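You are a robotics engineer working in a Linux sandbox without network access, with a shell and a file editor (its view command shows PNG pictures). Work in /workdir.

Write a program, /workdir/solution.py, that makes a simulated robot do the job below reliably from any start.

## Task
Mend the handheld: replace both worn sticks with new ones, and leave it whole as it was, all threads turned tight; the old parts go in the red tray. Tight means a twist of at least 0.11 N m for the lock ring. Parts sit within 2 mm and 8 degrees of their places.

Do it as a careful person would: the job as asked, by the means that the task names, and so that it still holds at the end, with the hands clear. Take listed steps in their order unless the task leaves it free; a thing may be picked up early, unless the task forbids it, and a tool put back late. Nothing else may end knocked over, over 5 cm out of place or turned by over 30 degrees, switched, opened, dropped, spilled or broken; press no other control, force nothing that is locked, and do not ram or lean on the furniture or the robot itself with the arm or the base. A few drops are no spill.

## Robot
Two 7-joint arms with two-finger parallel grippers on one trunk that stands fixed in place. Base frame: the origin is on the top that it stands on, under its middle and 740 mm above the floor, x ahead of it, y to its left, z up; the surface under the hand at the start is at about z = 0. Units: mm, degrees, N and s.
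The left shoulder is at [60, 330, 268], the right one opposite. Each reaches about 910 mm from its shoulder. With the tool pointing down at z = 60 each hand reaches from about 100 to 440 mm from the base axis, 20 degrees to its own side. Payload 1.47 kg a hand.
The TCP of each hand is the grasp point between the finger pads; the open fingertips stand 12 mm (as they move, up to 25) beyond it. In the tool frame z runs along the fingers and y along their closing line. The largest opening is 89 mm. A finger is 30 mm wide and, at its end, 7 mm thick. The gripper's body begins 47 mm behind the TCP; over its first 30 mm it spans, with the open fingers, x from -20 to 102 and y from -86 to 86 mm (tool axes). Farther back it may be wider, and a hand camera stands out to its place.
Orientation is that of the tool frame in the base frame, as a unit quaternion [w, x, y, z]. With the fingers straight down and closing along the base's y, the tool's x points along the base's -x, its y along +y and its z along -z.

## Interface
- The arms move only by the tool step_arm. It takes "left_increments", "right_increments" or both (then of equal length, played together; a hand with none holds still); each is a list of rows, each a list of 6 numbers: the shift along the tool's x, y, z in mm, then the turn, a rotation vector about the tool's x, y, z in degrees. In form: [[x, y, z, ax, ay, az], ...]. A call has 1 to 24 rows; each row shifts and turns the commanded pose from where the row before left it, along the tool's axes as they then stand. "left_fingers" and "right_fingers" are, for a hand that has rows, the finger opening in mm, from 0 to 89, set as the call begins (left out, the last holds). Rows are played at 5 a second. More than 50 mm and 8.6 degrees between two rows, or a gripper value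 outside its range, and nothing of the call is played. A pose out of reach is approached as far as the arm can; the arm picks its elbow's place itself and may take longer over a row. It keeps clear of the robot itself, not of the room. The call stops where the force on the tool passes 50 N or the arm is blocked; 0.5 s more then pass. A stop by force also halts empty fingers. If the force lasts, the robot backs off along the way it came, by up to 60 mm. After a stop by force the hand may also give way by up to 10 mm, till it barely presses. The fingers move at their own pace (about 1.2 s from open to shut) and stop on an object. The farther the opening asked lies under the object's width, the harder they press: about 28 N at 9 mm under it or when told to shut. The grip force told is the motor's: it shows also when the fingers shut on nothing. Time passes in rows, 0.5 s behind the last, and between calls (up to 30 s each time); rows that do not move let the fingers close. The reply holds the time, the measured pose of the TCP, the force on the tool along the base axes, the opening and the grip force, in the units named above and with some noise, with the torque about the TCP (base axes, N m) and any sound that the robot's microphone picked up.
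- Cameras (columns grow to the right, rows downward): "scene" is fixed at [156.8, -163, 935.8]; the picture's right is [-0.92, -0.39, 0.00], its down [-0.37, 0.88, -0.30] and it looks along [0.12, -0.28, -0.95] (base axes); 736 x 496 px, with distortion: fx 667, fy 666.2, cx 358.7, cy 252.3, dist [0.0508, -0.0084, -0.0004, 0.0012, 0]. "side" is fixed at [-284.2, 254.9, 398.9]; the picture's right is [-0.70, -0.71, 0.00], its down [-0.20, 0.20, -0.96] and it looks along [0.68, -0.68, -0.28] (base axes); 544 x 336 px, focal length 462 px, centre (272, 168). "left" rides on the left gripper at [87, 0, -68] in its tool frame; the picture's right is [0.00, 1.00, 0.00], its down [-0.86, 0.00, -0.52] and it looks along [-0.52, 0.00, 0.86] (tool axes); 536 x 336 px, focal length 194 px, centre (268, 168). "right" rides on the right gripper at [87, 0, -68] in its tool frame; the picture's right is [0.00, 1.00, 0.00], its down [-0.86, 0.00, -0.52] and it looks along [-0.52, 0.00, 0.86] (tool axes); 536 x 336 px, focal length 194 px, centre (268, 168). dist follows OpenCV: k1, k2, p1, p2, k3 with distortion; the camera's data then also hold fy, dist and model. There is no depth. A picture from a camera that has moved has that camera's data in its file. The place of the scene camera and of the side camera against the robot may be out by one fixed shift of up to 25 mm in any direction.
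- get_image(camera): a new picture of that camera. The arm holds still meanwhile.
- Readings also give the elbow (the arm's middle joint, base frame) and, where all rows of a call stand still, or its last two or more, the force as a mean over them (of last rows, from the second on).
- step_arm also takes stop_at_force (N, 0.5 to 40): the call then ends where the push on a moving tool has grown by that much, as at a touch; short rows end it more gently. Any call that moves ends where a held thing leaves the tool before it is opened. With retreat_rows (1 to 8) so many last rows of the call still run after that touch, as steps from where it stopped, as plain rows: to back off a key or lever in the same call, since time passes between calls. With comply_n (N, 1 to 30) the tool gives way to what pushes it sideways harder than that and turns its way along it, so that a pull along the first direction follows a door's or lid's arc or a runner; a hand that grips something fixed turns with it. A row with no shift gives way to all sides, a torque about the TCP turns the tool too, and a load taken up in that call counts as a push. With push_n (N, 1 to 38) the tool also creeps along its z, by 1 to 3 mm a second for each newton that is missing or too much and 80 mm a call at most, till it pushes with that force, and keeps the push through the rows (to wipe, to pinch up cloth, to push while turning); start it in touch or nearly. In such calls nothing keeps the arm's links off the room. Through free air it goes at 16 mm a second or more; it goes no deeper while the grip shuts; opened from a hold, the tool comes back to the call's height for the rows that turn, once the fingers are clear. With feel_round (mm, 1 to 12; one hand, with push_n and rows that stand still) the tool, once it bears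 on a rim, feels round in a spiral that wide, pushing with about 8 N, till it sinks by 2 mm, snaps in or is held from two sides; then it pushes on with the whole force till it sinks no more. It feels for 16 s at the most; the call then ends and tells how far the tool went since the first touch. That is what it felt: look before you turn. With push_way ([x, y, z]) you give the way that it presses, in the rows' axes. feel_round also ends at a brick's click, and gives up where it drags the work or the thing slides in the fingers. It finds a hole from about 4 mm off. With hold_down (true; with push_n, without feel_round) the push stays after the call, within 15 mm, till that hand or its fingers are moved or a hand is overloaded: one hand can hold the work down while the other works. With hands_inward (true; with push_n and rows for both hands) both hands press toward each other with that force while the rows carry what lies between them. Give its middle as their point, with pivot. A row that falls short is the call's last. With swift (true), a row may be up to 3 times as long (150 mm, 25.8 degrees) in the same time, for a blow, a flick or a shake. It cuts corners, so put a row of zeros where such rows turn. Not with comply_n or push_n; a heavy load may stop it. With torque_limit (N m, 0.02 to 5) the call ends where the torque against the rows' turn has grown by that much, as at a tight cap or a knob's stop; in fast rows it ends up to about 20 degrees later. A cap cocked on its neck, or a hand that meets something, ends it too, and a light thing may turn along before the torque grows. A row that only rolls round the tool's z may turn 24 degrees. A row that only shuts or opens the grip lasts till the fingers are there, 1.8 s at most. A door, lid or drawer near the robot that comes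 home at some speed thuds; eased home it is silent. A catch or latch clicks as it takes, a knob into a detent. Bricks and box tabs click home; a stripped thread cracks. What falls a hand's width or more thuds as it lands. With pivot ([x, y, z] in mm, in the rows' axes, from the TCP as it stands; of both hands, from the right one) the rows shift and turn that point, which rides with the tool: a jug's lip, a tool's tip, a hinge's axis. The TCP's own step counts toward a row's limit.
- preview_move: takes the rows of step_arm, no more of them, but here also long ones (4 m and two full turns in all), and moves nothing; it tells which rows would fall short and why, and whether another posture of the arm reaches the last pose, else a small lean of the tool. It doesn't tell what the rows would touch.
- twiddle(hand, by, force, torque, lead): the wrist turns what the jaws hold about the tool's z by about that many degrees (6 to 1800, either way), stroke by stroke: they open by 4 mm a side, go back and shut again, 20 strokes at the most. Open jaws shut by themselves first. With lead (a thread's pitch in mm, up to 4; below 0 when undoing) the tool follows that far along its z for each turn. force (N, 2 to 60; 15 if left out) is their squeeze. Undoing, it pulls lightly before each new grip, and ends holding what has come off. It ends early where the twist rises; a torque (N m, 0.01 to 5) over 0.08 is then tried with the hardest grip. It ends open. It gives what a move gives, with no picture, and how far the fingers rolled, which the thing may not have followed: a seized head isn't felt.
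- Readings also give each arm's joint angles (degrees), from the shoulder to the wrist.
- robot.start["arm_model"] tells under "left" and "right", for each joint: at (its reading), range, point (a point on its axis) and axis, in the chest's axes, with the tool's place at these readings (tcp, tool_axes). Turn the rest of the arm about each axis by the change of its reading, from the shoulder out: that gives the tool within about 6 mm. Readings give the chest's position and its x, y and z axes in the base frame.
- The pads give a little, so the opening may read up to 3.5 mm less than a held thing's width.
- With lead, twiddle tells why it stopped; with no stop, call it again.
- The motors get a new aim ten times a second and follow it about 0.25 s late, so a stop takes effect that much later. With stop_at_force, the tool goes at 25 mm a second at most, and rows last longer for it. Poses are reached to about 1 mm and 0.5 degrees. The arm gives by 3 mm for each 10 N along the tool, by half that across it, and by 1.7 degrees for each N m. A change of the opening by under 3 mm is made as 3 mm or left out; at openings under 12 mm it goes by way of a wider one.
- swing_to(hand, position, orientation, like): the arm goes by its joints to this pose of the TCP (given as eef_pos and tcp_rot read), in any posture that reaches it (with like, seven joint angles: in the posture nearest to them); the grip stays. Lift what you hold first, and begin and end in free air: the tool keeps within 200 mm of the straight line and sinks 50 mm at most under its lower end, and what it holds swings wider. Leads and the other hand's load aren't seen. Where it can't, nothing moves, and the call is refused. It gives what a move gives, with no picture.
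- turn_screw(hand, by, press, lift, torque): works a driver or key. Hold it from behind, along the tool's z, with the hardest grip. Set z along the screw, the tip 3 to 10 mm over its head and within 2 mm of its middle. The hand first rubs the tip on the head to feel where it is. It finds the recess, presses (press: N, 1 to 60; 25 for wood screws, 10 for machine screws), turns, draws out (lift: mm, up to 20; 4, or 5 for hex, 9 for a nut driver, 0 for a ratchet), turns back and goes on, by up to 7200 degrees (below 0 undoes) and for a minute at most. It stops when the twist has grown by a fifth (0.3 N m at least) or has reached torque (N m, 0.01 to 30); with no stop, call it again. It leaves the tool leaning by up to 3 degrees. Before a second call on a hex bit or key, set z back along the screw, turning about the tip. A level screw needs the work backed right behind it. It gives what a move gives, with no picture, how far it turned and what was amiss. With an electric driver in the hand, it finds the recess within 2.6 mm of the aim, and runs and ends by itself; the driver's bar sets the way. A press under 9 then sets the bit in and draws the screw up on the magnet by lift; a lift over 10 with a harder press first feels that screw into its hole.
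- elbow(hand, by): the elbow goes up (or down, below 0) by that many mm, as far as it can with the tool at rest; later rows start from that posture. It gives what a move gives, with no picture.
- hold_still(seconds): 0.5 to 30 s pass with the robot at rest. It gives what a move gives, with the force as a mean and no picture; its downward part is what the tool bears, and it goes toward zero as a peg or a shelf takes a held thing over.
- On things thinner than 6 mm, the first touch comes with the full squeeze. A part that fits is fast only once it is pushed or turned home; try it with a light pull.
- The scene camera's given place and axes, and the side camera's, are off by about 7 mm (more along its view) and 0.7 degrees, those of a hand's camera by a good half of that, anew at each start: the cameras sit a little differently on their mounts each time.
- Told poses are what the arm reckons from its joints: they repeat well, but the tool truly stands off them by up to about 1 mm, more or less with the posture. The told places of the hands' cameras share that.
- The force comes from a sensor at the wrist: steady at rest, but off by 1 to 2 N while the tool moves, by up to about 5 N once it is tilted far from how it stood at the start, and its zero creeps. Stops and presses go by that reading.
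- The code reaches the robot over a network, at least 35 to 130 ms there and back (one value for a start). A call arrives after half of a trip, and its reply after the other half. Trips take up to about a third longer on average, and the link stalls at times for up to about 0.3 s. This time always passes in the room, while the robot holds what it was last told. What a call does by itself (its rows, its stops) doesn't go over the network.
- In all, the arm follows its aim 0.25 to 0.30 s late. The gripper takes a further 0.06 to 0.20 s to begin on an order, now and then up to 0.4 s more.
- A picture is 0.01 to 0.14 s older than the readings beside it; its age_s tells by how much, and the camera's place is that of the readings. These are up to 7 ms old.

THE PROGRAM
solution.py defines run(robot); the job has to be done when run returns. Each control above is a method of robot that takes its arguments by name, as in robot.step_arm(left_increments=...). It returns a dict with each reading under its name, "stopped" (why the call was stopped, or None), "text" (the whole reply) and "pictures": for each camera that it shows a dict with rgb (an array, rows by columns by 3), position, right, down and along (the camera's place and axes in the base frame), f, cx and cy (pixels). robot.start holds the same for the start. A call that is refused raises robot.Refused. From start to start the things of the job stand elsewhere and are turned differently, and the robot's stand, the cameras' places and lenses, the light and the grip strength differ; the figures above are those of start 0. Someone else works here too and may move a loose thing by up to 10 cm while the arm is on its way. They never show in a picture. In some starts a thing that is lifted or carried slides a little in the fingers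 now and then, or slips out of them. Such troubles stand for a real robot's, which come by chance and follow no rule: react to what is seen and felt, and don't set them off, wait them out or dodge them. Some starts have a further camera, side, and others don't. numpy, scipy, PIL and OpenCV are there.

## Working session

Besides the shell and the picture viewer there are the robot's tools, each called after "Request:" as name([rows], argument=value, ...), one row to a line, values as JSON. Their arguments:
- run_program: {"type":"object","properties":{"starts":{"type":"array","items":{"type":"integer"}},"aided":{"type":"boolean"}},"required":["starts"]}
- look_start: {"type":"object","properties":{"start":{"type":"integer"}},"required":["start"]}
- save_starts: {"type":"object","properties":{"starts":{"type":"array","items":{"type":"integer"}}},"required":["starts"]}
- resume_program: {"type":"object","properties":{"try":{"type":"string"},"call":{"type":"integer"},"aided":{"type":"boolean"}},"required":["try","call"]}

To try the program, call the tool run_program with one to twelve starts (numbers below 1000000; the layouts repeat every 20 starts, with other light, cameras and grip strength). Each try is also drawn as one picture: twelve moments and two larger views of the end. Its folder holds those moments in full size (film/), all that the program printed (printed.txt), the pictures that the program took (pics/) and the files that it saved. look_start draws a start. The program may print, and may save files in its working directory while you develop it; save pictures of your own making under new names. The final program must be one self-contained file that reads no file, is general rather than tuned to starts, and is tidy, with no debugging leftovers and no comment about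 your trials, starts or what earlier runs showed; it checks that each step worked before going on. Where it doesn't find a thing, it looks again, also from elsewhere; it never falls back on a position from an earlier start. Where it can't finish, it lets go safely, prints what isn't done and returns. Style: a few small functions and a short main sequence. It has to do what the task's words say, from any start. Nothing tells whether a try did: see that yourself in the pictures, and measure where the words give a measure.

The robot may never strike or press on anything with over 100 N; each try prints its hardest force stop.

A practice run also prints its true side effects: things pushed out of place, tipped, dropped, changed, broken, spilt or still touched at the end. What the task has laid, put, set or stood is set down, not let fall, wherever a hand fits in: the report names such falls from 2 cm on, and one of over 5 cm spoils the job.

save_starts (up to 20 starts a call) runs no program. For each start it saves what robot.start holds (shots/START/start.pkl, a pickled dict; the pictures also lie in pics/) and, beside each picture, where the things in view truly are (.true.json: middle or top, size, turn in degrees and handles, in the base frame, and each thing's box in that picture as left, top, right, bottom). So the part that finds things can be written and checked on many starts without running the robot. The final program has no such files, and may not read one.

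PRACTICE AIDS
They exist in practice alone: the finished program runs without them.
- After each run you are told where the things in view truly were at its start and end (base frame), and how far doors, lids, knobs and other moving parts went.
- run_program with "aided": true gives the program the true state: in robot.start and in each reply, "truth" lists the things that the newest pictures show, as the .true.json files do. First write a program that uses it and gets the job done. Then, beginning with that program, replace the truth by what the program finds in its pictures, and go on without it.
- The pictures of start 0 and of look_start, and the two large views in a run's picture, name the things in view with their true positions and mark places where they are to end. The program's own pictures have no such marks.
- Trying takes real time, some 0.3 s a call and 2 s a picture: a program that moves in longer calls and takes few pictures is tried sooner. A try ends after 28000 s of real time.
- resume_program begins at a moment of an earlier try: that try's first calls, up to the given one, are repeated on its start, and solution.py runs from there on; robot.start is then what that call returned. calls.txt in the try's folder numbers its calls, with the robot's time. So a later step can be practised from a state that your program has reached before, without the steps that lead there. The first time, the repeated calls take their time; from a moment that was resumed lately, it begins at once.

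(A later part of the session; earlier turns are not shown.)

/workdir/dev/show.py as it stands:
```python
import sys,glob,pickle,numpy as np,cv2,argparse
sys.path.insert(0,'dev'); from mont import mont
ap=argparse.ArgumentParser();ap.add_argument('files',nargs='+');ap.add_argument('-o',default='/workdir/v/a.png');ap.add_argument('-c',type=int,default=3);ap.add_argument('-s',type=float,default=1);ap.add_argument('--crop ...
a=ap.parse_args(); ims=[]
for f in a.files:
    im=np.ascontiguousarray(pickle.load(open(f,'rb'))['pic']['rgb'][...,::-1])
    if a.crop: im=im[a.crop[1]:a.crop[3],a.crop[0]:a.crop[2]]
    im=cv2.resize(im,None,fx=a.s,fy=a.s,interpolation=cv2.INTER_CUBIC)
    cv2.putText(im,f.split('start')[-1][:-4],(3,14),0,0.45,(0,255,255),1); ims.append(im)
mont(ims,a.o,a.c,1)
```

Request:
run_program(starts=[219,222,231,240,241,242,243,244,245,246,247,248], aided=true)

```text
start 219: the program ran to its end; ended at 488 s after 335 calls; force stops 0; side effects: none; picture: runs/032_start219/film.png
truly, at the start (base frame, mm): new stick middle [373.0, -160.0, 22.0], turned -97.0 degrees; new stick middle [367.0, -214.0, 22.0], turned -97.0 degrees; lock ring middle [242.0, -171.0, 33.0], turned -90.0 degrees; lock ring middle [242.0, -339.0, 33.0], turned -90.0 degrees; worn stick middle [240.0, -171.0, 32.0], turned -90.0 degrees; worn stick middle [240.0, -339.0, 32.0], turned -90.0 degrees; red tray top [351.0, -372.0, 4.0], turned 94.0 degrees; leaflet middle [527.0, -318.0, 133.0], turned -90.0 degrees; red tray middle [351.0, -372.0, 9.0], turned 94.0 degrees; blue plug middle [320.0, -4.0, 6.0], turned -180.0 degrees; drift logger middle [438.0, 102.0, 33.0], turned -90.0 degrees; red plug middle [277.0, -4.0, 6.0], turned -180.0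 degrees; green tray middle [372.0, -187.0, 6.0], turned -97.0 degrees; handheld middle [230.0, -255.0, 20.0], turned -90.0 degrees; yellow plug middle [234.0, -4.0, 6.0], turned -180.0 degrees; green plug middle [191.0, -4.0, 6.0], turned -180.0 degrees
truly, at the end (base frame, mm): new stick middle [241.0, -170.0, 32.0], turned -90.0 degrees; new stick middle [240.0, -338.0, 32.0], turned -90.0 degrees; lock ring middle [243.0, -171.0, 33.0], turned -57.0 degrees; lock ring middle [241.0, -339.0, 33.0], turned -64.0 degrees; worn stick middle [351.0, -396.0, 22.0], turned -154.0 degrees; worn stick middle [347.0, -349.0, 22.0], turned -110.0 degrees; red tray top [351.0, -372.0, 4.0], turned 94.0 degrees; handheld middle [230.0, -254.0, 20.0], turned -90.0 degrees; red tray middle [351.0, -372.0, 9.0], turned 94.0 degrees; green tray middle [372.0, -187.0, 6.0], turned -97.0 degrees; leaflet middle [527.0, -318.0, 133.0], turned -90.0 degrees; stick jig middle [438.0, 268.0, 45.0], turned -90.0 degrees; yellow plug middle [234.0, -4.0, 6.0], turned -180.0 degrees; red plug middle [277.0, -4.0, 6.0], turned -180.0 degrees; green plug middle [191.0, -4.0, 6.0], turned -180.0 degrees; blue plug middle [320.0, -4.0, 6.0], turned -180.0 degrees
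Both sticks are replaced and both lock rings are tight.

start 222: the program ran to its end; ended at 262 s after 176 calls; force stops 0; side effects: none; picture: runs/032_start222/film.png
truly, at the start (base frame, mm): new stick middle [352.0, -82.0, 22.0], turned -71.0 degrees; new stick middle [369.0, -133.0, 22.0], turned -71.0 degrees; lock ring middle [242.0, -121.0, 33.0], turned -90.0 degrees; lock ring middle [242.0, -289.0, 33.0], turned -90.0 degrees; worn stick middle [240.0, -121.0, 32.0], turned -90.0 degrees; worn stick middle [240.0, -289.0, 32.0], turned -90.0 degrees; red tray top [394.0, -251.0, 4.0], turned 149.0 degrees; green tray middle [362.0, -107.0, 6.0], turned -71.0 degrees; blue plug middle [320.0, 46.0, 6.0], turned -180.0 degrees; handheld middle [230.0, -205.0, 20.0], turned -90.0 degrees; red plug middle [277.0, 46.0, 6.0], turned -180.0 degrees; red tray middle [394.0, -251.0, 9.0], turned 149.0 degrees; drift logger middle [438.0, 152.0, 33.0], turned -90.0 degrees; yellow plug middle [234.0, 46.0, 6.0], turned -180.0 degrees; leaflet middle [584.0, -235.0, 133.0], turned -90.0 degrees; green plug middle [191.0, 46.0, 6.0], turned -180.0 degrees
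truly, at the end (base frame, mm): new stick middle [352.0, -82.0, 22.0], turned -71.0 degrees; new stick middle [369.0, -133.0, 22.0], turned -71.0 degrees; lock ring middle [221.0, -35.0, 6.0], turned -94.0 degrees; lock ring middle [284.0, -21.0, 6.0], turned -60.0 degrees; worn stick middle [402.0, -276.0, 21.0], turned -94.0 degrees; worn stick middle [240.0, -290.0, 32.0], turned -90.0 degrees; red tray top [394.0, -251.0, 4.0], turned 149.0 degrees; handheld middle [230.0, -205.0, 20.0], turned -90.0 degrees; green tray middle [362.0, -107.0, 6.0], turned -71.0 degrees; yellow plug middle [234.0, 46.0, 6.0], turned -180.0 degrees; red plug middle [277.0, 46.0, 6.0], turned -180.0 degrees; green plug middle [191.0, 46.0, 6.0], turned -180.0 degrees; blue plug middle [320.0, 46.0, 6.0], turned -180.0 degrees; red tray middle [394.0, -251.0, 9.0], turned 149.0 degrees; stick jig middle [438.0, 318.0, 45.0], turned -90.0 degrees; drift logger middle [438.0, 152.0, 33.0], turned -90.0 degrees
bin_worn_stick: the worn stick is not seen in the red tray
bin_worn_stick: the worn stick is not in the fingers
bin_worn_stick: the worn stick is not in the fingers
bin_worn_stick: the worn stick is not in the fingers
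bin_worn_stick: the worn stick is not in the fingers
Stopped: bin_worn_stick failed. Not done: bin_worn_stick (left), bin_worn_stick (right), fit_new_stick (left), fit_new_stick (right), fit_ring (left), fit_ring (right)

start 231: the program ran to its end; ended at 505 s after 333 calls; force stops 0; side effects: none; picture: runs/032_start231/film.png
truly, at the start (base frame, mm): new stick middle [295.0, -164.0, 22.0], turned -86.0 degrees; new stick middle [299.0, -218.0, 22.0], turned -86.0 degrees; lock ring middle [192.0, -221.0, 33.0], turned -90.0 degrees; lock ring middle [192.0, -389.0, 33.0], turned -90.0 degrees; worn stick middle [190.0, -221.0, 32.0], turned -90.0 degrees; worn stick middle [190.0, -389.0, 32.0], turned -90.0 degrees; red tray top [301.0, -410.0, 4.0], turned -90.0 degrees; leaflet middle [464.0, -340.0, 133.0], turned -88.0 degrees; drift logger middle [388.0, 52.0, 33.0], turned -90.0 degrees; wiring chart middle [536.0, 135.0, 133.0], turned -90.0 degrees; blue plug middle [270.0, -55.0, 6.0], turned -180.0 degrees; red plug middle [227.0, -55.0, 6.0], turned -180.0 degrees; green tray middle [299.0, -191.0, 6.0], turned -86.0 degrees; yellow plug middle [184.0, -55.0, 6.0], turned -180.0 degrees; stick jig middle [388.0, 218.0, 45.0], turned -90.0 degrees; green plug middle [141.0, -55.0, 6.0], turned -180.0 degrees
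truly, at the end (base frame, mm): new stick middle [190.0, -389.0, 32.0], turned -89.0 degrees; new stick middle [190.0, -222.0, 32.0], turned -90.0 degrees; lock ring middle [193.0, -222.0, 33.0], turned -56.0 degrees; lock ring middle [192.0, -390.0, 33.0], turned -55.0 degrees; worn stick middle [299.0, -436.0, 22.0], turned -163.0 degrees; worn stick middle [299.0, -387.0, 22.0], turned -99.0 degrees; red tray top [301.0, -410.0, 4.0], turned -90.0 degrees; handheld middle [180.0, -305.0, 20.0], turned -90.0 degrees; red tray middle [301.0, -410.0, 9.0], turned -90.0 degrees; green tray middle [304.0, -196.0, 6.0], turned -87.0 degrees; leaflet middle [464.0, -340.0, 133.0], turned -88.0 degrees; stick jig middle [388.0, 218.0, 45.0], turned -90.0 degrees; yellow plug middle [184.0, -55.0, 6.0], turned -180.0 degrees; red plug middle [227.0, -55.0, 6.0], turned -180.0 degrees; wiring chart middle [536.0, 135.0, 133.0], turned -90.0 degrees; green plug middle [141.0, -55.0, 6.0], turned -180.0 degrees
Both sticks are replaced and both lock rings are tight.

start 240: the program ran to its end; ended at 491 s after 337 calls; force stops 0; side effects: none; picture: runs/032_start240/film.png
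truly, at the start (base frame, mm): new stick middle [344.0, -170.0, 22.0], turned -70.0 degrees; new stick middle [363.0, -220.0, 22.0], turned -70.0 degrees; lock ring middle [242.0, -221.0, 33.0], turned -90.0 degrees; lock ring middle [242.0, -389.0, 33.0], turned -90.0 degrees; worn stick middle [240.0, -221.0, 32.0], turned -90.0 degrees; worn stick middle [240.0, -389.0, 32.0], turned -90.0 degrees; red tray top [378.0, -414.0, 4.0], turned -91.0 degrees; red tray middle [378.0, -414.0, 9.0], turned -91.0 degrees; leaflet middle [568.0, -347.0, 133.0], turned -88.0 degrees; drift logger middle [438.0, 52.0, 33.0], turned -90.0 degrees; handheld middle [230.0, -305.0, 20.0], turned -90.0 degrees; blue plug middle [320.0, -54.0, 6.0], turned -180.0 degrees; red plug middle [277.0, -54.0, 6.0], turned -180.0 degrees; green tray middle [355.0, -194.0, 6.0], turned -70.0 degrees; yellow plug middle [234.0, -54.0, 6.0], turned -180.0 degrees; wiring chart middle [586.0, 135.0, 133.0], turned -90.0 degrees
truly, at the end (base frame, mm): new stick middle [240.0, -389.0, 32.0], turned -90.0 degrees; new stick middle [241.0, -221.0, 32.0], turned -90.0 degrees; lock ring middle [243.0, -221.0, 33.0], turned -60.0 degrees; lock ring middle [242.0, -389.0, 33.0], turned -58.0 degrees; worn stick middle [376.0, -440.0, 22.0], turned -151.0 degrees; worn stick middle [377.0, -392.0, 22.0], turned -101.0 degrees; red tray top [378.0, -414.0, 4.0], turned -91.0 degrees; handheld middle [230.0, -305.0, 20.0], turned -90.0 degrees; red tray middle [378.0, -414.0, 9.0], turned -91.0 degrees; green tray middle [356.0, -195.0, 6.0], turned -69.0 degrees; leaflet middle [568.0, -347.0, 133.0], turned -88.0 degrees; stick jig middle [438.0, 218.0, 45.0], turned -90.0 degrees; yellow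 plug middle [234.0, -54.0, 6.0], turned -180.0 degrees; red plug middle [277.0, -54.0, 6.0], turned -180.0 degrees; blue plug middle [320.0, -54.0, 6.0], turned -180.0 degrees; wiring chart middle [586.0, 135.0, 133.0], turned -90.0 degrees
Both sticks are replaced and both lock rings are tight.

start 241: the program ran to its end; ended at 498 s after 340 calls; force stops 0; side effects: none; picture: runs/032_start241/film.png
truly, at the start (base frame, mm): new stick middle [347.0, -33.0, 22.0], turned -90.0 degrees; new stick middle [346.0, -87.0, 22.0], turned -90.0 degrees; lock ring middle [242.0, -121.0, 33.0], turned -90.0 degrees; lock ring middle [242.0, -289.0, 33.0], turned -90.0 degrees; worn stick middle [240.0, -121.0, 32.0], turned -90.0 degrees; worn stick middle [240.0, -289.0, 32.0], turned -90.0 degrees; red tray top [388.0, -269.0, 4.0], turned -80.0 degrees; leaflet middle [550.0, -244.0, 133.0], turned -90.0 degrees; green tray middle [348.0, -60.0, 6.0], turned -90.0 degrees; drift logger middle [438.0, 152.0, 33.0], turned -90.0 degrees; blue plug middle [320.0, 46.0, 6.0], turned -180.0 degrees; red tray middle [388.0, -269.0, 9.0], turned -80.0 degrees; handheld middle [230.0, -205.0, 20.0], turned -90.0 degrees; red plug middle [277.0, 46.0, 6.0], turned -180.0 degrees; yellow plug middle [234.0, 46.0, 6.0], turned -180.0 degrees; wiring chart middle [586.0, 235.0, 133.0], turned -90.0 degrees
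truly, at the end (base frame, mm): new stick middle [241.0, -121.0, 32.0], turned -90.0 degrees; new stick middle [240.0, -289.0, 32.0], turned -90.0 degrees; lock ring middle [243.0, -121.0, 33.0], turned -39.0 degrees; lock ring middle [242.0, -289.0, 33.0], turned -60.0 degrees; worn stick middle [391.0, -295.0, 22.0], turned -144.0 degrees; worn stick middle [381.0, -246.0, 22.0], turned -107.0 degrees; red tray top [388.0, -269.0, 4.0], turned -80.0 degrees; handheld middle [230.0, -205.0, 20.0], turned -90.0 degrees; red tray middle [388.0, -269.0, 9.0], turned -80.0 degrees; green tray middle [348.0, -60.0, 6.0], turned -90.0 degrees; leaflet middle [550.0, -244.0, 133.0], turned -90.0 degrees; stick jig middle [438.0, 318.0, 45.0], turned -90.0 degrees; drift logger middle [438.0, 152.0, 33.0], turned -90.0 degrees; yellow plug middle [234.0, 46.0, 6.0], turned -180.0 degrees; wiring chart middle [586.0, 235.0, 133.0], turned -90.0 degrees; red plug middle [277.0, 46.0, 6.0], turned -180.0 degrees
Both sticks are replaced and both lock rings are tight.

start 242: the program ran to its end; ended at 501 s after 328 calls; force stops 0; side effects: none; picture: runs/032_start242/film.png
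truly, at the start (base frame, mm): new stick middle [352.0, -82.0, 22.0], turned -71.0 degrees; new stick middle [369.0, -133.0, 22.0], turned -71.0 degrees; lock ring middle [242.0, -121.0, 33.0], turned -90.0 degrees; lock ring middle [242.0, -289.0, 33.0], turned -90.0 degrees; worn stick middle [240.0, -121.0, 32.0], turned -90.0 degrees; worn stick middle [240.0, -289.0, 32.0], turned -90.0 degrees; red tray top [394.0, -251.0, 4.0], turned 149.0 degrees; leaflet middle [584.0, -235.0, 133.0], turned -90.0 degrees; green tray middle [362.0, -107.0, 6.0], turned -71.0 degrees; drift logger middle [438.0, 152.0, 33.0], turned -90.0 degrees; blue plug middle [320.0, 46.0, 6.0], turned -180.0 degrees; red plug middle [277.0, 46.0, 6.0], turned -180.0 degrees; wiring chart middle [586.0, 235.0, 133.0], turned -90.0 degrees; handheld middle [230.0, -205.0, 20.0], turned -90.0 degrees; red tray middle [394.0, -251.0, 9.0], turned 149.0 degrees; yellow plug middle [234.0, 46.0, 6.0], turned -180.0 degrees
truly, at the end (base frame, mm): new stick middle [241.0, -120.0, 32.0], turned -91.0 degrees; new stick middle [239.0, -288.0, 32.0], turned -91.0 degrees; lock ring middle [243.0, -121.0, 33.0], turned -61.0 degrees; lock ring middle [241.0, -289.0, 33.0], turned -55.0 degrees; worn stick middle [412.0, -265.0, 22.0], turned -140.0 degrees; worn stick middle [370.0, -240.0, 22.0], turned -104.0 degrees; red tray top [394.0, -251.0, 4.0], turned 149.0 degrees; handheld middle [230.0, -204.0, 20.0], turned -90.0 degrees; red tray middle [394.0, -251.0, 9.0], turned 149.0 degrees; green tray middle [362.0, -107.0, 6.0], turned -71.0 degrees; stick jig middle [438.0, 318.0, 45.0], turned -90.0 degrees; leaflet middle [584.0, -235.0, 133.0], turned -90.0 degrees; drift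 logger middle [438.0, 152.0, 33.0], turned -90.0 degrees; yellow plug middle [234.0, 46.0, 6.0], turned -180.0 degrees; red plug middle [277.0, 46.0, 6.0], turned -180.0 degrees; wiring chart middle [586.0, 235.0, 133.0], turned -90.0 degrees
Both sticks are replaced and both lock rings are tight.

start 243: the program ran to its end; ended at 485 s after 336 calls; force stops 0; side effects: none; picture: runs/032_start243/film.png
truly, at the start (base frame, mm): new stick middle [439.0, -237.0, 22.0], turned -96.0 degrees; new stick middle [434.0, -291.0, 22.0], turned -96.0 degrees; lock ring middle [292.0, -221.0, 33.0], turned -90.0 degrees; lock ring middle [292.0, -389.0, 33.0], turned -90.0 degrees; worn stick middle [290.0, -221.0, 32.0], turned -90.0 degrees; worn stick middle [290.0, -389.0, 32.0], turned -90.0 degrees; red tray top [418.0, -424.0, 4.0], turned 87.0 degrees; drift logger middle [488.0, 52.0, 33.0], turned -90.0 degrees; wiring chart middle [636.0, 135.0, 133.0], turned -90.0 degrees; blue plug middle [370.0, -55.0, 6.0], turned -180.0 degrees; red tray middle [418.0, -424.0, 9.0], turned 87.0 degrees; red plug middle [327.0, -55.0, 6.0], turned -180.0 degrees; handheld middle [280.0, -305.0, 20.0], turned -90.0 degrees; stick jig middle [488.0, 218.0, 45.0], turned -90.0 degrees; yellow plug middle [284.0, -55.0, 6.0], turned -180.0 degrees; leaflet middle [619.0, -332.0, 133.0], turned -89.0 degrees
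truly, at the end (base frame, mm): new stick middle [291.0, -220.0, 32.0], turned -92.0 degrees; new stick middle [289.0, -388.0, 32.0], turned -90.0 degrees; lock ring middle [293.0, -221.0, 33.0], turned -65.0 degrees; lock ring middle [291.0, -389.0, 33.0], turned -59.0 degrees; worn stick middle [413.0, -449.0, 22.0], turned -144.0 degrees; worn stick middle [417.0, -401.0, 22.0], turned -105.0 degrees; red tray top [418.0, -424.0, 4.0], turned 87.0 degrees; handheld middle [280.0, -305.0, 20.0], turned -90.0 degrees; red tray middle [418.0, -424.0, 9.0], turned 87.0 degrees; green tray middle [438.0, -264.0, 6.0], turned -96.0 degrees; leaflet middle [619.0, -332.0, 133.0], turned -89.0 degrees; stick jig middle [488.0, 218.0, 45.0], turned -90.0 degrees; yellow plug middle [284.0, -55.0, 6.0], turned -180.0 degrees; red plug middle [327.0, -55.0, 6.0], turned -180.0 degrees; green plug middle [241.0, -55.0, 6.0], turned -180.0 degrees; blue plug middle [370.0, -55.0, 6.0], turned -180.0 degrees
Both sticks are replaced and both lock rings are tight.

start 244: the program ran to its end; ended at 509 s after 334 calls; force stops 0; side effects: none; picture: runs/032_start244/film.png
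truly, at the start (base frame, mm): new stick middle [369.0, -115.0, 22.0], turned -68.0 degrees; new stick middle [389.0, -165.0, 22.0], turned -68.0 degrees; lock ring middle [242.0, -121.0, 33.0], turned -90.0 degrees; lock ring middle [242.0, -289.0, 33.0], turned -90.0 degrees; worn stick middle [240.0, -121.0, 32.0], turned -90.0 degrees; worn stick middle [240.0, -289.0, 32.0], turned -90.0 degrees; red tray top [365.0, -293.0, 4.0], turned 26.0 degrees; green tray middle [381.0, -140.0, 6.0], turned -68.0 degrees; leaflet middle [564.0, -250.0, 133.0], turned -90.0 degrees; red tray middle [365.0, -293.0, 9.0], turned 26.0 degrees; blue plug middle [320.0, 46.0, 6.0], turned -180.0 degrees; drift logger middle [438.0, 152.0, 33.0], turned -90.0 degrees; handheld middle [230.0, -205.0, 20.0], turned -90.0 degrees; red plug middle [277.0, 46.0, 6.0], turned -180.0 degrees; yellow plug middle [234.0, 46.0, 6.0], turned -180.0 degrees; wiring chart middle [586.0, 235.0, 133.0], turned -90.0 degrees
truly, at the end (base frame, mm): new stick middle [241.0, -122.0, 32.0], turned -90.0 degrees; new stick middle [239.0, -289.0, 32.0], turned -92.0 degrees; lock ring middle [243.0, -121.0, 33.0], turned -36.0 degrees; lock ring middle [241.0, -289.0, 33.0], turned -59.0 degrees; worn stick middle [340.0, -305.0, 22.0], turned -147.0 degrees; worn stick middle [385.0, -284.0, 22.0], turned -110.0 degrees; red tray top [365.0, -293.0, 4.0], turned 26.0 degrees; handheld middle [230.0, -205.0, 20.0], turned -90.0 degrees; red tray middle [365.0, -293.0, 9.0], turned 26.0 degrees; green tray middle [381.0, -140.0, 6.0], turned -68.0 degrees; leaflet middle [564.0, -250.0, 133.0], turned -90.0 degrees; stick jig middle [438.0, 318.0, 45.0], turned -90.0 degrees; drift logger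 middle [438.0, 152.0, 33.0], turned -90.0 degrees; yellow plug middle [234.0, 46.0, 6.0], turned -180.0 degrees; wiring chart middle [586.0, 235.0, 133.0], turned -90.0 degrees; red plug middle [277.0, 46.0, 6.0], turned -180.0 degrees
Both sticks are replaced and both lock rings are tight.

start 245: the program ran to its end; ended at 520 s after 351 calls; force stops 0; side effects: none; picture: runs/032_start245/film.png
truly, at the start (base frame, mm): new stick middle [393.0, -100.0, 22.0], turned -81.0 degrees; new stick middle [401.0, -153.0, 22.0], turned -81.0 degrees; lock ring middle [292.0, -171.0, 33.0], turned -90.0 degrees; lock ring middle [292.0, -339.0, 33.0], turned -90.0 degrees; worn stick middle [290.0, -171.0, 32.0], turned -90.0 degrees; worn stick middle [290.0, -339.0, 32.0], turned -90.0 degrees; red tray top [416.0, -356.0, 4.0], turned -92.0 degrees; drift logger middle [488.0, 102.0, 33.0], turned -90.0 degrees; blue plug middle [370.0, -5.0, 6.0], turned -180.0 degrees; green tray middle [399.0, -126.0, 6.0], turned -81.0 degrees; red plug middle [327.0, -5.0, 6.0], turned -180.0 degrees; yellow plug middle [284.0, -5.0, 6.0], turned -180.0 degrees; red tray middle [416.0, -356.0, 9.0], turned -92.0 degrees; handheld middle [280.0, -255.0, 20.0], turned -90.0 degrees; wiring chart middle [636.0, 185.0, 133.0], turned -90.0 degrees; green plug middle [241.0, -5.0, 6.0], turned -180.0 degrees
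truly, at the end (base frame, mm): new stick middle [291.0, -170.0, 32.0], turned -90.0 degrees; new stick middle [289.0, -339.0, 32.0], turned -92.0 degrees; lock ring middle [293.0, -171.0, 33.0], turned -57.0 degrees; lock ring middle [291.0, -339.0, 33.0], turned -33.0 degrees; worn stick middle [412.0, -382.0, 22.0], turned -143.0 degrees; worn stick middle [413.0, -332.0, 22.0], turned -107.0 degrees; red tray top [416.0, -356.0, 4.0], turned -92.0 degrees; handheld middle [280.0, -255.0, 20.0], turned -90.0 degrees; red tray middle [416.0, -356.0, 9.0], turned -92.0 degrees; green tray middle [401.0, -127.0, 6.0], turned -83.0 degrees; leaflet middle [587.0, -290.0, 133.0], turned -95.0 degrees; stick jig middle [488.0, 268.0, 45.0], turned -90.0 degrees; yellow plug middle [284.0, -5.0, 6.0], turned -180.0 degrees; red plug middle [327.0, -5.0, 6.0], turned -180.0 degrees; green plug middle [241.0, -5.0, 6.0], turned -180.0 degrees; blue plug middle [370.0, -5.0, 6.0], turned -180.0 degrees
take_off_ring: the lock ring is not in the fingers
Both sticks are replaced and both lock rings are tight.

start 246: the program ran to its end; ended at 499 s after 346 calls; force stops 0; side effects: none; picture: runs/032_start246/film.png
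truly, at the start (base frame, mm): new stick middle [430.0, -103.0, 22.0], turned -80.0 degrees; new stick middle [439.0, -156.0, 22.0], turned -80.0 degrees; lock ring middle [292.0, -121.0, 33.0], turned -90.0 degrees; lock ring middle [292.0, -289.0, 33.0], turned -90.0 degrees; worn stick middle [290.0, -121.0, 32.0], turned -90.0 degrees; worn stick middle [290.0, -289.0, 32.0], turned -90.0 degrees; red tray top [411.0, -324.0, 4.0], turned 104.0 degrees; drift logger middle [488.0, 152.0, 33.0], turned -90.0 degrees; blue plug middle [370.0, 46.0, 6.0], turned -180.0 degrees; green tray middle [436.0, -129.0, 6.0], turned -80.0 degrees; red plug middle [327.0, 46.0, 6.0], turned -180.0 degrees; red tray middle [411.0, -324.0, 9.0], turned 104.0 degrees; leaflet middle [606.0, -251.0, 133.0], turned -90.0 degrees; yellow plug middle [284.0, 46.0, 6.0], turned -180.0 degrees; wiring chart middle [636.0, 235.0, 133.0], turned -90.0 degrees; handheld middle [280.0, -205.0, 20.0], turned -90.0 degrees
truly, at the end (base frame, mm): new stick middle [290.0, -121.0, 32.0], turned -90.0 degrees; new stick middle [289.0, -289.0, 32.0], turned -91.0 degrees; lock ring middle [293.0, -121.0, 33.0], turned -60.0 degrees; lock ring middle [291.0, -289.0, 33.0], turned -59.0 degrees; worn stick middle [413.0, -350.0, 22.0], turned -145.0 degrees; worn stick middle [402.0, -302.0, 22.0], turned -114.0 degrees; red tray top [411.0, -324.0, 4.0], turned 104.0 degrees; handheld middle [280.0, -205.0, 20.0], turned -90.0 degrees; red tray middle [411.0, -324.0, 9.0], turned 104.0 degrees; green tray middle [436.0, -129.0, 6.0], turned -80.0 degrees; leaflet middle [606.0, -251.0, 133.0], turned -90.0 degrees; stick jig middle [488.0, 318.0, 45.0], turned -90.0 degrees; yellow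 plug middle [284.0, 46.0, 6.0], turned -180.0 degrees; red plug middle [327.0, 46.0, 6.0], turned -180.0 degrees; green plug middle [241.0, 46.0, 6.0], turned -180.0 degrees; blue plug middle [370.0, 46.0, 6.0], turned -180.0 degrees
Both sticks are replaced and both lock rings are tight.

start 247: the program ran to its end; ended at 484 s after 333 calls; force stops 0; side effects: none; picture: runs/032_start247/film.png
truly, at the start (base frame, mm): new stick middle [403.0, -170.0, 22.0], turned -72.0 degrees; new stick middle [419.0, -221.0, 22.0], turned -72.0 degrees; lock ring middle [292.0, -221.0, 33.0], turned -90.0 degrees; lock ring middle [292.0, -389.0, 33.0], turned -90.0 degrees; worn stick middle [290.0, -221.0, 32.0], turned -90.0 degrees; worn stick middle [290.0, -389.0, 32.0], turned -90.0 degrees; red tray top [408.0, -363.0, 4.0], turned -100.0 degrees; drift logger middle [488.0, 52.0, 33.0], turned -90.0 degrees; blue plug middle [370.0, -54.0, 6.0], turned -180.0 degrees; leaflet middle [604.0, -356.0, 133.0], turned -91.0 degrees; green tray middle [413.0, -195.0, 6.0], turned -72.0 degrees; red plug middle [327.0, -54.0, 6.0], turned -180.0 degrees; yellow plug middle [284.0, -54.0, 6.0], turned -180.0 degrees; wiring chart middle [636.0, 135.0, 133.0], turned -90.0 degrees; red tray middle [408.0, -363.0, 9.0], turned -100.0 degrees; green plug middle [241.0, -54.0, 6.0], turned -180.0 degrees
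truly, at the end (base frame, mm): new stick middle [291.0, -221.0, 32.0], turned -91.0 degrees; new stick middle [289.0, -389.0, 32.0], turned -91.0 degrees; lock ring middle [293.0, -221.0, 33.0], turned -66.0 degrees; lock ring middle [292.0, -389.0, 33.0], turned -59.0 degrees; worn stick middle [400.0, -389.0, 22.0], turned -136.0 degrees; worn stick middle [410.0, -340.0, 22.0], turned -96.0 degrees; red tray top [408.0, -363.0, 4.0], turned -100.0 degrees; handheld middle [280.0, -305.0, 20.0], turned -90.0 degrees; red tray middle [408.0, -363.0, 9.0], turned -100.0 degrees; green tray middle [414.0, -196.0, 6.0], turned -72.0 degrees; leaflet middle [604.0, -356.0, 133.0], turned -91.0 degrees; stick jig middle [488.0, 218.0, 45.0], turned -90.0 degrees; yellow plug middle [284.0, -54.0, 6.0], turned -180.0 degrees; red plug middle [327.0, -54.0, 6.0], turned -180.0 degrees; green plug middle [241.0, -54.0, 6.0], turned -180.0 degrees; blue plug middle [370.0, -54.0, 6.0], turned -180.0 degrees
Both sticks are replaced and both lock rings are tight.

start 248: the program ran to its end; ended at 500 s after 336 calls; force stops 0; side effects: none; picture: runs/032_start248/film.png
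truly, at the start (base frame, mm): new stick middle [435.0, -102.0, 22.0], turned -109.0 degrees; new stick middle [417.0, -152.0, 22.0], turned -109.0 degrees; lock ring middle [292.0, -121.0, 33.0], turned -90.0 degrees; lock ring middle [292.0, -289.0, 33.0], turned -90.0 degrees; worn stick middle [290.0, -121.0, 32.0], turned -90.0 degrees; worn stick middle [290.0, -289.0, 32.0], turned -90.0 degrees; red tray top [412.0, -325.0, 4.0], turned -170.0 degrees; green tray middle [428.0, -128.0, 6.0], turned -109.0 degrees; red tray middle [412.0, -325.0, 9.0], turned -170.0 degrees; handheld middle [280.0, -205.0, 20.0], turned -90.0 degrees; leaflet middle [611.0, -264.0, 133.0], turned -89.0 degrees; blue plug middle [370.0, 46.0, 6.0], turned -180.0 degrees; red plug middle [327.0, 46.0, 6.0], turned -180.0 degrees; drift logger middle [488.0, 152.0, 33.0], turned -90.0 degrees; yellow plug middle [284.0, 46.0, 6.0], turned -180.0 degrees; green plug middle [241.0, 46.0, 6.0], turned -180.0 degrees
truly, at the end (base frame, mm): new stick middle [291.0, -121.0, 32.0], turned -92.0 degrees; new stick middle [290.0, -289.0, 32.0], turned -90.0 degrees; lock ring middle [293.0, -121.0, 33.0], turned -61.0 degrees; lock ring middle [291.0, -289.0, 33.0], turned -49.0 degrees; worn stick middle [386.0, -330.0, 22.0], turned -146.0 degrees; worn stick middle [434.0, -323.0, 22.0], turned -114.0 degrees; red tray top [412.0, -326.0, 4.0], turned -170.0 degrees; handheld middle [280.0, -205.0, 20.0], turned -90.0 degrees; red tray middle [412.0, -326.0, 9.0], turned -170.0 degrees; green tray middle [428.0, -128.0, 6.0], turned -109.0 degrees; leaflet middle [611.0, -264.0, 133.0], turned -89.0 degrees; stick jig middle [488.0, 318.0, 45.0], turned -90.0 degrees; yellow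 plug middle [284.0, 46.0, 6.0], turned -180.0 degrees; red plug middle [327.0, 46.0, 6.0], turned -180.0 degrees; green plug middle [241.0, 46.0, 6.0], turned -180.0 degrees; blue plug middle [370.0, 46.0, 6.0], turned -180.0 degrees
Both sticks are replaced and both lock rings are tight.
```

```bash
cd /workdir; sed -n '/find_tray/,$p' runs/032_start222/log.txt | head -12 | cut -c1-200; echo; grep -B3 -A14 "RAISED" runs/032_start245/log.txt | cut -c1-220 | head -30; for d in runs/032*; do echo $d $(grep -E "screw_on" $d/log.txt | awk '{print $5}' | cut -c1-5) $(grep -c wiggle $d/log.txt); grep twists $d/log.txt | awk '{print "   ",$(NF-4),$(NF-3),$(NF-2),$(NF-1),$NF}'; done
```

```text
 172.5 #017 .find_tray  -> Tray(middle=array([ 396.4, -252.6]), angle=148.7607879638672, whole=True) | p=[ 311.7 -186.4  201.5] yaw=-175 w=55.5 fz=-0.6 tq=0.01 | 
 177.4 #019 .locate sock -> [ 243.1 -122.3   32.1] | p=[ 242.6 -122.8   87.1] yaw=-86 w=55.5 fz=0.4 tq=0.02 | worn[ -5.1 -12.7  33. ]y-60t71
 181.3 #019 ..touch  -> 60.0 | p=[ 242.2 -121.6   60. ] yaw=-86 w=55.5 fz=0.2 tq=0.01 | worn[ -4.2 -13.4  33. ]y-60t71
 184.3 #019 .pick worn -> None | p=[ 242.5 -121.5   97.9] yaw=-86 w=20.1 fz=-0.2 tq=0.02 | worn[ -2.5 -14.5  70. ]y-51t71
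 186.3 #020 .place_in_tray  -> [ 416.7 -265.5] | p=[ 354.8 -253.2   97.1] yaw=-137 w=20.1 fz=0.0 tq=0.01 | worn[-11.8  -7.8  70. ]y-102t71
 191.2 #020 ..touch  -> 49.9 | p=[ 415.7 -266.    49.9] yaw=-137 w=19.5 fz=0.8 tq=0.02 | worn[-12.7  -8.   23. ]y-102t71
 193.4 #020 .set_down  -> None | p=[ 415.7 -266.1   84.4] yaw=-137 w=37.5 fz=-0.4 tq=0.01 | worn[-13.7  -9.9  21. ]y-94t76
 193.4 #021 bin_worn_stick RAISED Setback('the worn stick is not seen in the red tray') | p=[ 415.7 -266.1   84.4] yaw=-137 w=37.5 fz=-0.4 tq=0.01 | worn[-13.7  -9.9  21. ]y-94t76
bin_worn_stick: the worn stick is not seen in the red tray
 195.5 #021 let_go  -> None | p=[ 415.5 -265.7   84.8] yaw=-137 w=55.5 fz=0.3 tq=0.01 | worn[-13.5 -10.3  21. ]y-94t76
 198.4 #022 .find_tray  -> Tray(middle=array([ 395.6, -252.4]), angle=148.60054779052734, whole=True) | p=[ 312.3 -185.7  199.5] yaw=-175 w=55.5 fz=0.3 tq=0.0 | 
 203.3 #024 .locate sock -> [ 243.5 -121.7   32. ] | p=[ 243.2 -120.9   83.8] yaw=-86 w=55.5 fz=0.0 tq=0.01 | 

 107.4 #013 ..touch  -> 53.2 | p=[ 292.8 -339.6   53.2] yaw=-227 w=56.0 fz=0.1 tq=0.0 | lock[-0.8  0.6 33. ]y-90t0 worn[-1.8  0.6 32. ]y-90t0
 150.6 #013 ..comes_free  -> True | p=[ 291.9 -337.9   60.1] yaw=-137 w=42.3 fz=-0.1 tq=-0.01 | lock[ 0.1 -0.1 41. ]y-62t0 worn[-1.9 -1.1 32. ]y-90t0
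 152.2 #013 ..!! stopped in row 5 (right hand): the held thing left the tool; the commanded pose is now the measured one [] | p=[ 291.8 -338.    87.4] yaw=-137 w=30.1 fz=0.2 tq=0.0 | lock[ 0.2 -1.  36. ]y-62t0 worn[-1.8 
 152.2 #013 .unscrew RAISED Setback('the lock ring is not in the fingers') | p=[ 291.8 -338.    87.4] yaw=-137 w=30.1 fz=0.2 tq=0.0 | lock[ 0.2 -1.  36. ]y-62t0 worn[-1.8 -1.  32. ]y-90t0
 152.2 #013 take_off_ring RAISED Setback('the lock ring is not in the fingers') | p=[ 291.8 -338.    87.4] yaw=-137 w=30.1 fz=0.2 tq=0.0 | lock[ 0.2 -1.  36. ]y-62t0 worn[-1.8 -1.  32. ]y-90t0
take_off_ring: the lock ring is not in the fingers
 154.3 #013 let_go  -> None | p=[ 291.8 -338.    87.2] yaw=-137 w=47.9 fz=0.3 tq=0.0 | lock[ 0.2 -1.  36. ]y-62t0 worn[-1.8 -1.  32. ]y-90t0
 158.7 #015 .locate lock -> [ 292.1 -338.    40.9] | p=[ 290.8 -339.2   85.3] yaw=-227 w=56.0 fz=0.3 tq=0.0 | lock[-0.1 -1.  36. ]y-62t0 worn[-2.1 -1.  32. ]y-90t0
 164.0 #015 ..touch  -> 54.3 | p=[ 292.  -337.4   54.3] yaw=-167 w=56.0 fz=0.6 tq=0.01 | lock[ 0.  -1.6 36. ]y-62t0 worn[-2.  -1.6 32. ]y-90t0
 172.9 #015 ..comes_free  -> True | p=[ 292.7 -336.6   60.3] yaw=-137 w=42.3 fz=0.8 tq=0.0 | lock[-1.7 -1.4 36. ]y-32t0 worn[-2.7 -2.4 32. ]y-90t0
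 175.3 #015 .unscrew  -> None | p=[ 292.3 -336.4   85.1] yaw=-137 w=42.3 fz=0.2 tq=0.0 | lock[-1.3 -1.6 60. ]y-32t1 worn[-2.3 -2.6 32. ]y-90t0
 177.5 #016 .parking_spot  -> [323.9 -68. ] | p=[ 321.9 -129.7   85.4] yaw=-95 w=42.3 fz=0.1 tq=-0.01 | lock[ 0.1 -2.3 60. ]y10t2
 182.7 #016 ..touch  -> 30.8 | p=[324.6 -67.7  30.8] yaw=-135 w=42.3 fz=0.3 tq=-0.02 | lock[-0.6 -2.3  6. ]y-30t1
 184.7 #016 .set_down  -> None | p=[324.2 -67.9  85.7] yaw=-135 w=55.6 fz=0.3 tq=-0.01 | lock[-0.2 -1.1  6. ]y-30t0
 189.7 #018 .locate lock -> [323.2 -68.4   9.9] | p=[322.7 -67.8  85.9] yaw=-180 w=55.6 fz=0.4 tq=0.0 | lock[ 0.8 -0.6  6. ]y-30t0
 189.7 #018 take_off_ring  -> [323.2 -68.4   9.9] | p=[322.7 -67.8  85.9] yaw=-180 w=55.6 fz=0.4 tq=0.0 | lock[ 1.3 -1.2  6. ]y-30t0
 192.8 #019 .find_tray  -> Tray(middle=array([ 416.8, -353.6]), angle=88.23760986328125, whole=True) | p=[ 360.8 -234.6  199.4] yaw=-175 w=55.6 fz=0.1 tq=-0.01 | 
 197.6 #021 .locate sock -> [ 292.3 -169.9   31.3] | p=[ 292.1 -169.6   84.5] yaw=-100 w=55.6 fz=0.4 tq=0.0 | worn[-2.3 -1.1 32. ]y-90t0
 201.5 #021 ..touch  -> 58.3 | p=[ 290.7 -168.6   58.3] yaw=-100 w=55.6 fz=0.4 tq=0.0 | worn[-0.7 -2.4 32. ]y-90t0
runs/032_start219 729.3 721.5 0
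    -97:0.16 -98:0.01 -100:0.08 -101:0.21 -103:0.36
    -133:0.21 -134:0.17 -136:0.19 -137:0.15 -139:0.23
runs/032_start222 0
runs/032_start231 725.9 722.3 0
    -96:0.19 -98:0.18 -99:0.18 -101:0.17 -102:0.31
    -156:0.19 -157:0.18 -159:0.18 -160:0.17 -162:0.24
runs/032_start240 722.9 732.4 0
    -102:0.18 -103:0.18 -105:0.17 -106:0.16 -108:0.34
    -159:0.18 -161:0.17 -162:0.17 -164:0.17 -165:0.32
runs/032_start241 719.4 718.3 0
    -110:0.18 -111:0.18 -113:0.2 -114:0.21 -116:0.35
    -145:0.17 -146:0.19 -148:0.18 -149:0.2 -151:0.25
runs/032_start242 712.0 728.7 0
    -102:0.18 -104:0.2 -105:0.19 -107:0.19 -108:0.5
    -125:0.17 -126:0.18 -128:0.21 -129:0.2 -131:0.4
runs/032_start243 721.3 724.9 0
    -135:0.09 -136:0.18 -138:0.16 -139:0.19 -141:0.37
    -148:0.19 -149:0.21 -151:0.19 -152:0.2 -154:0.27
runs/032_start244 718.0 719.2 0
    -108:0.19 -110:0.2 -111:0.18 -113:0.2 -114:0.54
    -145:0.2 -147:0.21 -148:0.19 -150:0.2 -151:0.33
runs/032_start245 723.9 722.5 0
    -128:0.18 -130:0.15 -131:0.15 -133:0.19 -134:0.37
    -133:0.17 -135:0.18 -136:0.14 -138:0.17 -139:0.3
runs/032_start246 733.4 730.4 0
    -101:0.16 -102:0.19 -104:0.14 -105:0.17 -107:0.31
    -130:0.15 -131:0.17 -133:0.19 -134:0.2 -136:0.39
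runs/032_start247 723.1 721.5 0
    -107:0.17 -109:0.15 -110:0.15 -112:0.19 -113:0.37
    -174:0.18 -176:0.16 -177:0.1 -179:0.18 -180:0.25
runs/032_start248 717.8 722.1 0
    -115:0.21 -116:0.21 -118:0.18 -119:0.18 -121:0.26
    -151:0.15 -153:0.18 -154:0.16 -156:0.2 -157:0.38
```

```bash
cd /workdir; ls runs/032_start222/*.pkl | sed -n 17,24p; python dev/show.py runs/032_start222/02[0-2]_*.pkl -c 3 -s 1.6 --crop 120 80 420 300; for d in runs/032*; do grep -E "comes_free  -> True|unscrew  ->" $d/log.txt | awk -F'|' '{printf "%s |", $3}'; echo; done
```

```text
runs/032_start222/017_find_tray.pkl
runs/032_start222/018_locate.pkl
runs/032_start222/019_locate.pkl
runs/032_start222/020_place_in_tray.pkl
runs/032_start222/021_bin_worn_stick.pkl
runs/032_start222/022_find_tray.pkl
runs/032_start222/023_locate.pkl
runs/032_start222/024_locate.pkl
 lock[ 0.4 -0.7 41. ]y-58t0 worn[-1.6 -1.7 32. ]y-89t0 | lock[ 0.4 -0.6 68. ]y-58t0 worn[-1.6 -1.6 32. ]y-89t0 | lock[ 0.4 -0.1 41. ]y-62t0 worn[-1.6 -2.1 32. ]y-90t0 | lock[ 0.1  0.4 69. ]y-62t0 worn[-0.9 -1.6 32. ]y-90t0 |
 lock[-0.4 -1.5 40. ]y-62t0 worn[-2.4  0.5 33. ]y-90t1 | lock[-0.4 -2.  68. ]y-62t0 worn[ -5.4 -15.   33. ]y-56t71 | lock[-1.7 -0.4 41. ]y-57t0 worn[-1.7  0.6 32. ]y-90t0 | lock[-1.2  0.  67. ]y-57t0 worn[-2.2  0.  32. ]y-90t0 |
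 lock[ 0.6  0.5 41. ]y-57t0 worn[-1.4 -0.5 32. ]y-90t0 | lock[-0.4  0.5 68. ]y-57t0 worn[-1.4 -0.5 32. ]y-90t0 | lock[-0.9 -0.1 41. ]y-54t0 worn[-2.9 -0.1 32. ]y-90t0 | lock[-0.3 -0.1 69. ]y-54t0 worn[-2.3 -0.1 32. ]y-90t0 |
 lock[-0.1  0.8 41. ]y-59t0 worn[-1.1 -1.2 32. ]y-90t0 | lock[ 0.2  0.7 69. ]y-59t1 worn[-0.8 -1.3 32. ]y-90t0 | lock[ 0.1 -0.7 40. ]y-59t0 worn[-0.9 -1.7 32. ]y-91t0 | lock[-0.4  0.2 68. ]y-59t0 worn[-0.4 -1.8 32. ]y-91t0 |
 lock[ 0.1  0.5 40. ]y-61t0 worn[-1.9 -0.5 32. ]y-90t0 | lock[ 0.3  0.5 67. ]y-61t0 worn[-1.7 -0.5 32. ]y-90t0 | lock[-0.7 -0.1 41. ]y-59t0 worn[-0.7 -0.1 32. ]y-90t0 | lock[ 0.  -0.9 68. ]y-59t0 worn[-1.   0.1 32. ]y-90t0 |
 lock[ 0.9  1.  41. ]y-59t0 worn[-1.1 -1.  32. ]y-90t0 | lock[ 0.4  0.5 68. ]y-59t0 worn[-1.6 -1.5 32. ]y-90t0 | lock[ 1.8  0.1 42. ]y-57t0 worn[ 0.8 -2.9 32. ]y-90t0 | lock[ 1.9  0.1 70. ]y-57t0 worn[ 0.9 -2.9 32. ]y-90t0 |
 lock[ 0.5  0.  41. ]y-63t0 worn[-1.5 -1.  32. ]y-90t0 | lock[ 0.3  0.3 68. ]y-63t0 worn[-1.7 -0.7 32. ]y-90t0 | lock[ 0.2 -0.4 41. ]y-59t0 worn[-0.8 -1.4 32. ]y-90t0 | lock[ 0.2 -0.2 67. ]y-59t0 worn[-0.8 -1.2 32. ]y-90t0 |
 lock[ 0.3 -0.1 40. ]y-60t0 worn[-1.7 -1.1 32. ]y-90t0 | lock[-0.3 -0.7 67. ]y-60t0 worn[-1.3 -0.7 32. ]y-90t0 | lock[ 0.6 -0.2 41. ]y-59t0 worn[-0.4 -1.2 32. ]y-90t0 | lock[ 0.2 -0.3 67. ]y-59t0 worn[-0.8 -1.3 32. ]y-90t0 |
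 lock[ 0.6  0.3 41. ]y-56t1 worn[-1.4 -1.7 32. ]y-90t0 | lock[-0.4  0.  68. ]y-56t1 worn[-1.4 -2.  32. ]y-90t0 | lock[ 0.1 -0.1 41. ]y-62t0 worn[-1.9 -1.1 32. ]y-90t0 | lock[-1.7 -1.4 36. ]y-32t0 worn[-2.7 -2.4 32. ]y-90t0 | lock[-1.3 -1.6 60. ]y-32t1 worn[-2.3 -2.6 32. ]y-90t0 |
 lock[-0.3 -0.3 41. ]y-59t0 worn[-1.3 -1.3 32. ]y-90t0 | lock[ 0.2 -0.2 68. ]y-59t0 worn[-1.8 -1.2 32. ]y-90t0 | lock[-0.1  0.1 41. ]y-58t0 worn[-1.1 -0.9 32. ]y-90t0 | lock[-0.2  0.3 69. ]y-58t0 worn[-1.2 -0.7 32. ]y-90t0 |
 lock[-0.3 -0.1 41. ]y-65t0 worn[-2.3 -1.1 32. ]y-90t0 | lock[-0.7 -1.  68. ]y-65t0 worn[-2.7 -1.  32. ]y-90t0 | lock[-0.2  0.  41. ]y-59t0 worn[-1.2 -1.  32. ]y-90t0 | lock[-0.6  0.1 69. ]y-59t0 worn[-1.6 -0.9 32. ]y-90t0 |
 lock[ 0.4  0.  41. ]y-60t0 worn[-1.6 -1.  32. ]y-90t0 | lock[-0.3  0.1 68. ]y-60t0 worn[-1.3 -0.9 32. ]y-90t0 | lock[ 0.2  0.4 41. ]y-58t0 worn[-0.8 -1.6 32. ]y-90t0 | lock[ 1.   0.4 69. ]y-57t0 worn[-1.  -1.6 32. ]y-90t0 |
```

View /workdir/v/a.png

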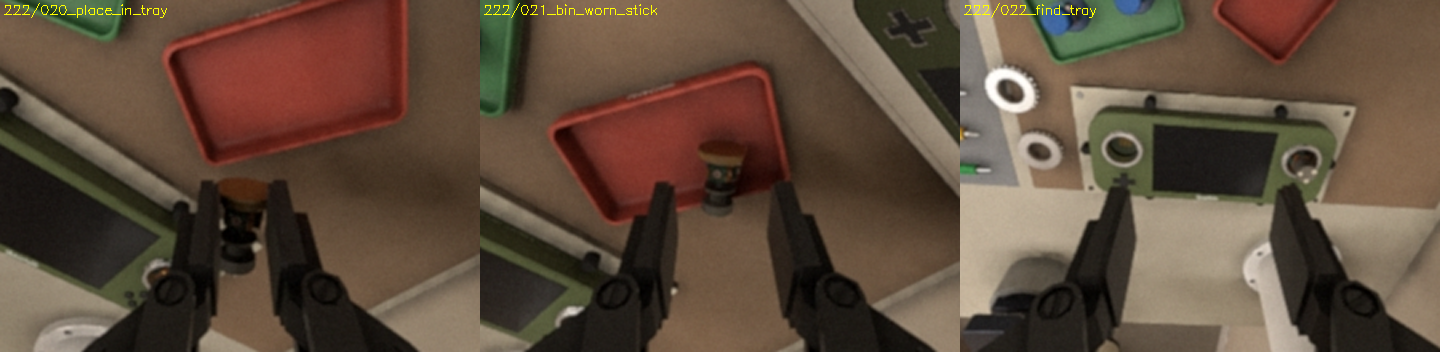

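```bash
cd /workdir; sed -n 1,8p runs/032_start222/log.txt | cut -c1-260;  sed -n 12,16p runs/032_start222/log.txt | cut -c1-260; for d in runs/032* ; do grep -E "locate lock -> .* 3[6-9]\.?[0-9]? ?\]" $d/log.txt | head -2 | awk -F'|' '{printf "%s", substr($3,1,22)}'; grep -E "touch  -> 5[345]" $d/log.txt | head -2 | awk -F'|' '{printf "   T %s", substr($3,1,22)}'; echo " " $d; done
```

```text
  14.5 #000 unfold  -> None | p=[ 290.7 -277.3  200.5] yaw=-1 w=56.1 fz=0.3 tq=0.0 | 
  25.6 #006 survey  -> ([array([ 242.5, -121.3]), array([ 243.3, -290.1])], np.float64(0.2587973834197186), array([-2.7,  0. , -4.9, -0.1, -0.3, -0.1])) | p=[ 242.4 -122.    84.1] yaw=-131 w=56.1 fz=0.3 tq=0.01 | lock[-0.4  1.  33. ]y-90t0 worn[-2.4  1.  32. ]
  30.6 #008 .locate lock -> [ 243.  -121.    38.6] | p=[ 242.8 -122.3   83.8] yaw=-86 w=56.1 fz=0.1 tq=0.0 | lock[-1.  0. 33.]y-90t0 worn[-3.  0. 32.]y-90t0
  36.8 #008 ..touch  -> 53.6 | p=[ 243.6 -122.3   53.6] yaw=-176 w=56.1 fz=0.4 tq=0.01 | lock[-1.6  1.3 33. ]y-90t0 worn[-3.6  1.3 32. ]y-90t0
  81.5 #008 ..comes_free  -> True | p=[ 243.4 -121.5   59.2] yaw=-86 w=43.7 fz=-0.4 tq=0.01 | lock[-0.4 -1.5 40. ]y-62t0 worn[-2.4  0.5 33. ]y-90t1
  83.1 #008 .unscrew  -> None | p=[ 243.4 -121.    86.5] yaw=-86 w=43.7 fz=-0.2 tq=0.0 | lock[-0.4 -2.  68. ]y-62t0 worn[ -5.4 -15.   33. ]y-56t71
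  84.2 #009 .parking_spot  -> [220.1 -31.8] | p=[273.7 -82.2  85.6] yaw=-81 w=43.7 fz=-0.5 tq=0.02 | lock[ 0.3 -1.8 66. ]y-57t0
  90.1 #009 ..touch  -> 24.0 | p=[221.  -33.4  24. ] yaw=-118 w=43.7 fz=0.9 tq=0.01 | lock[ 0.  -1.6  6. ]y-94t0
 103.2 #013 .locate lock -> [ 242.9 -290.5   38.9] | p=[ 242.6 -291.5   84.4] yaw=-213 w=56.1 fz=0.3 tq=0.01 | lock[-0.9  1.5 33. ]y-90t0 worn[-2.9  0.5 32. ]y-90t0
 107.1 #013 ..touch  -> 53.3 | p=[ 242.3 -290.6   53.3] yaw=-213 w=56.1 fz=0.4 tq=0.01 | lock[-0.3  1.6 33. ]y-90t0 worn[-2.3  0.6 32. ]y-90t0
 151.3 #013 ..comes_free  -> True | p=[ 241.7 -289.6   60.4] yaw=-123 w=43.7 fz=-0.2 tq=0.02 | lock[-1.7 -0.4 41. ]y-57t0 worn[-1.7  0.6 32. ]y-90t0
 152.9 #013 .unscrew  -> None | p=[ 242.2 -289.    86.8] yaw=-123 w=43.7 fz=-0.2 tq=0.01 | lock[-1.2  0.  67. ]y-57t0 worn[-2.2  0.  32. ]y-90t0
 155.1 #014 .parking_spot  -> [284.1 -19.8] | p=[273.  -81.7  87.4] yaw=-81 w=43.7 fz=-0.4 tq=0.01 | lock[ 0.  -1.3 68. ]y-15t0
 lock[ 0.2 -0.3 33. ]y lock[ 0.5  0.1 33. ]y   T  lock[ 0.6 -0.2 33. ]y   T  lock[ 1.5 -0.2 33. ]y  runs/032_start219
 lock[-1.  0. 33.]y-90 lock[-0.9  1.5 33. ]y   T  lock[-1.6  1.3 33. ]y   T  lock[-0.3  1.6 33. ]y  runs/032_start222
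 lock[-0.1  0.3 33. ]y lock[-0.6  0.7 33. ]y   T  lock[-0.1  0.7 33. ]y   T  lock[ 0.5  1.3 33. ]y  runs/032_start231
 lock[-0.   0.3 33. ]y lock[ 0.6  0.3 33. ]y   T  lock[-0.1  0.1 33. ]y   T  lock[ 1.5  0.3 33. ]y  runs/032_start240
 lock[-0.   0.2 33. ]y lock[-0.3  0.8 33. ]y   T  lock[-0.1  0.9 33. ]y   T  lock[ 0.3  1.2 33. ]y  runs/032_start241
 lock[ 0.8 -0.2 33. ]y lock[ 1.3 -1.3 33. ]y   T  lock[ 0.   0.5 33. ]y   T  lock[ 1.9 -1.9 33. ]y  runs/032_start242
 lock[ 0.1 -0.2 33. ]y lock[-0.4 -0.1 33. ]y   T  lock[-0.3  0.8 33. ]y   T  new [-0.5 -1.7 22. ]y  runs/032_start243
 lock[-0.2  0.1 33. ]y lock[ 0.3  0.3 33. ]y   T  lock[ 0.2  0.6 33. ]y   T  lock[ 2.  0. 33.]y-90  runs/032_start244
 lock[ 0.3 -0.8 33. ]y lock[-0.7 -0.8 33. ]y   T  lock[-0.8  0.6 33. ]y   T  lock[ 0.  -1.6 36. ]y  runs/032_start245
 lock[-0.3 -0.2 33. ]y lock[-0.   0.5 33. ]y   T  lock[-0.2  0.6 33. ]y   T  lock[ 1.  -0.3 33. ]y  runs/032_start246
 lock[-0.1 -0.2 33. ]y lock[ 0.3  0.2 33. ]y   T  lock[-0.2  0.9 33. ]y   T  lock[ 0.9  0.2 33. ]y  runs/032_start247
 lock[-0.3  0.1 33. ]y lock[ 0.5  0.4 33. ]y   T  lock[-0.2 -0.7 33. ]y   T  lock[ 1.1 -0.6 33. ]y  runs/032_start248
```

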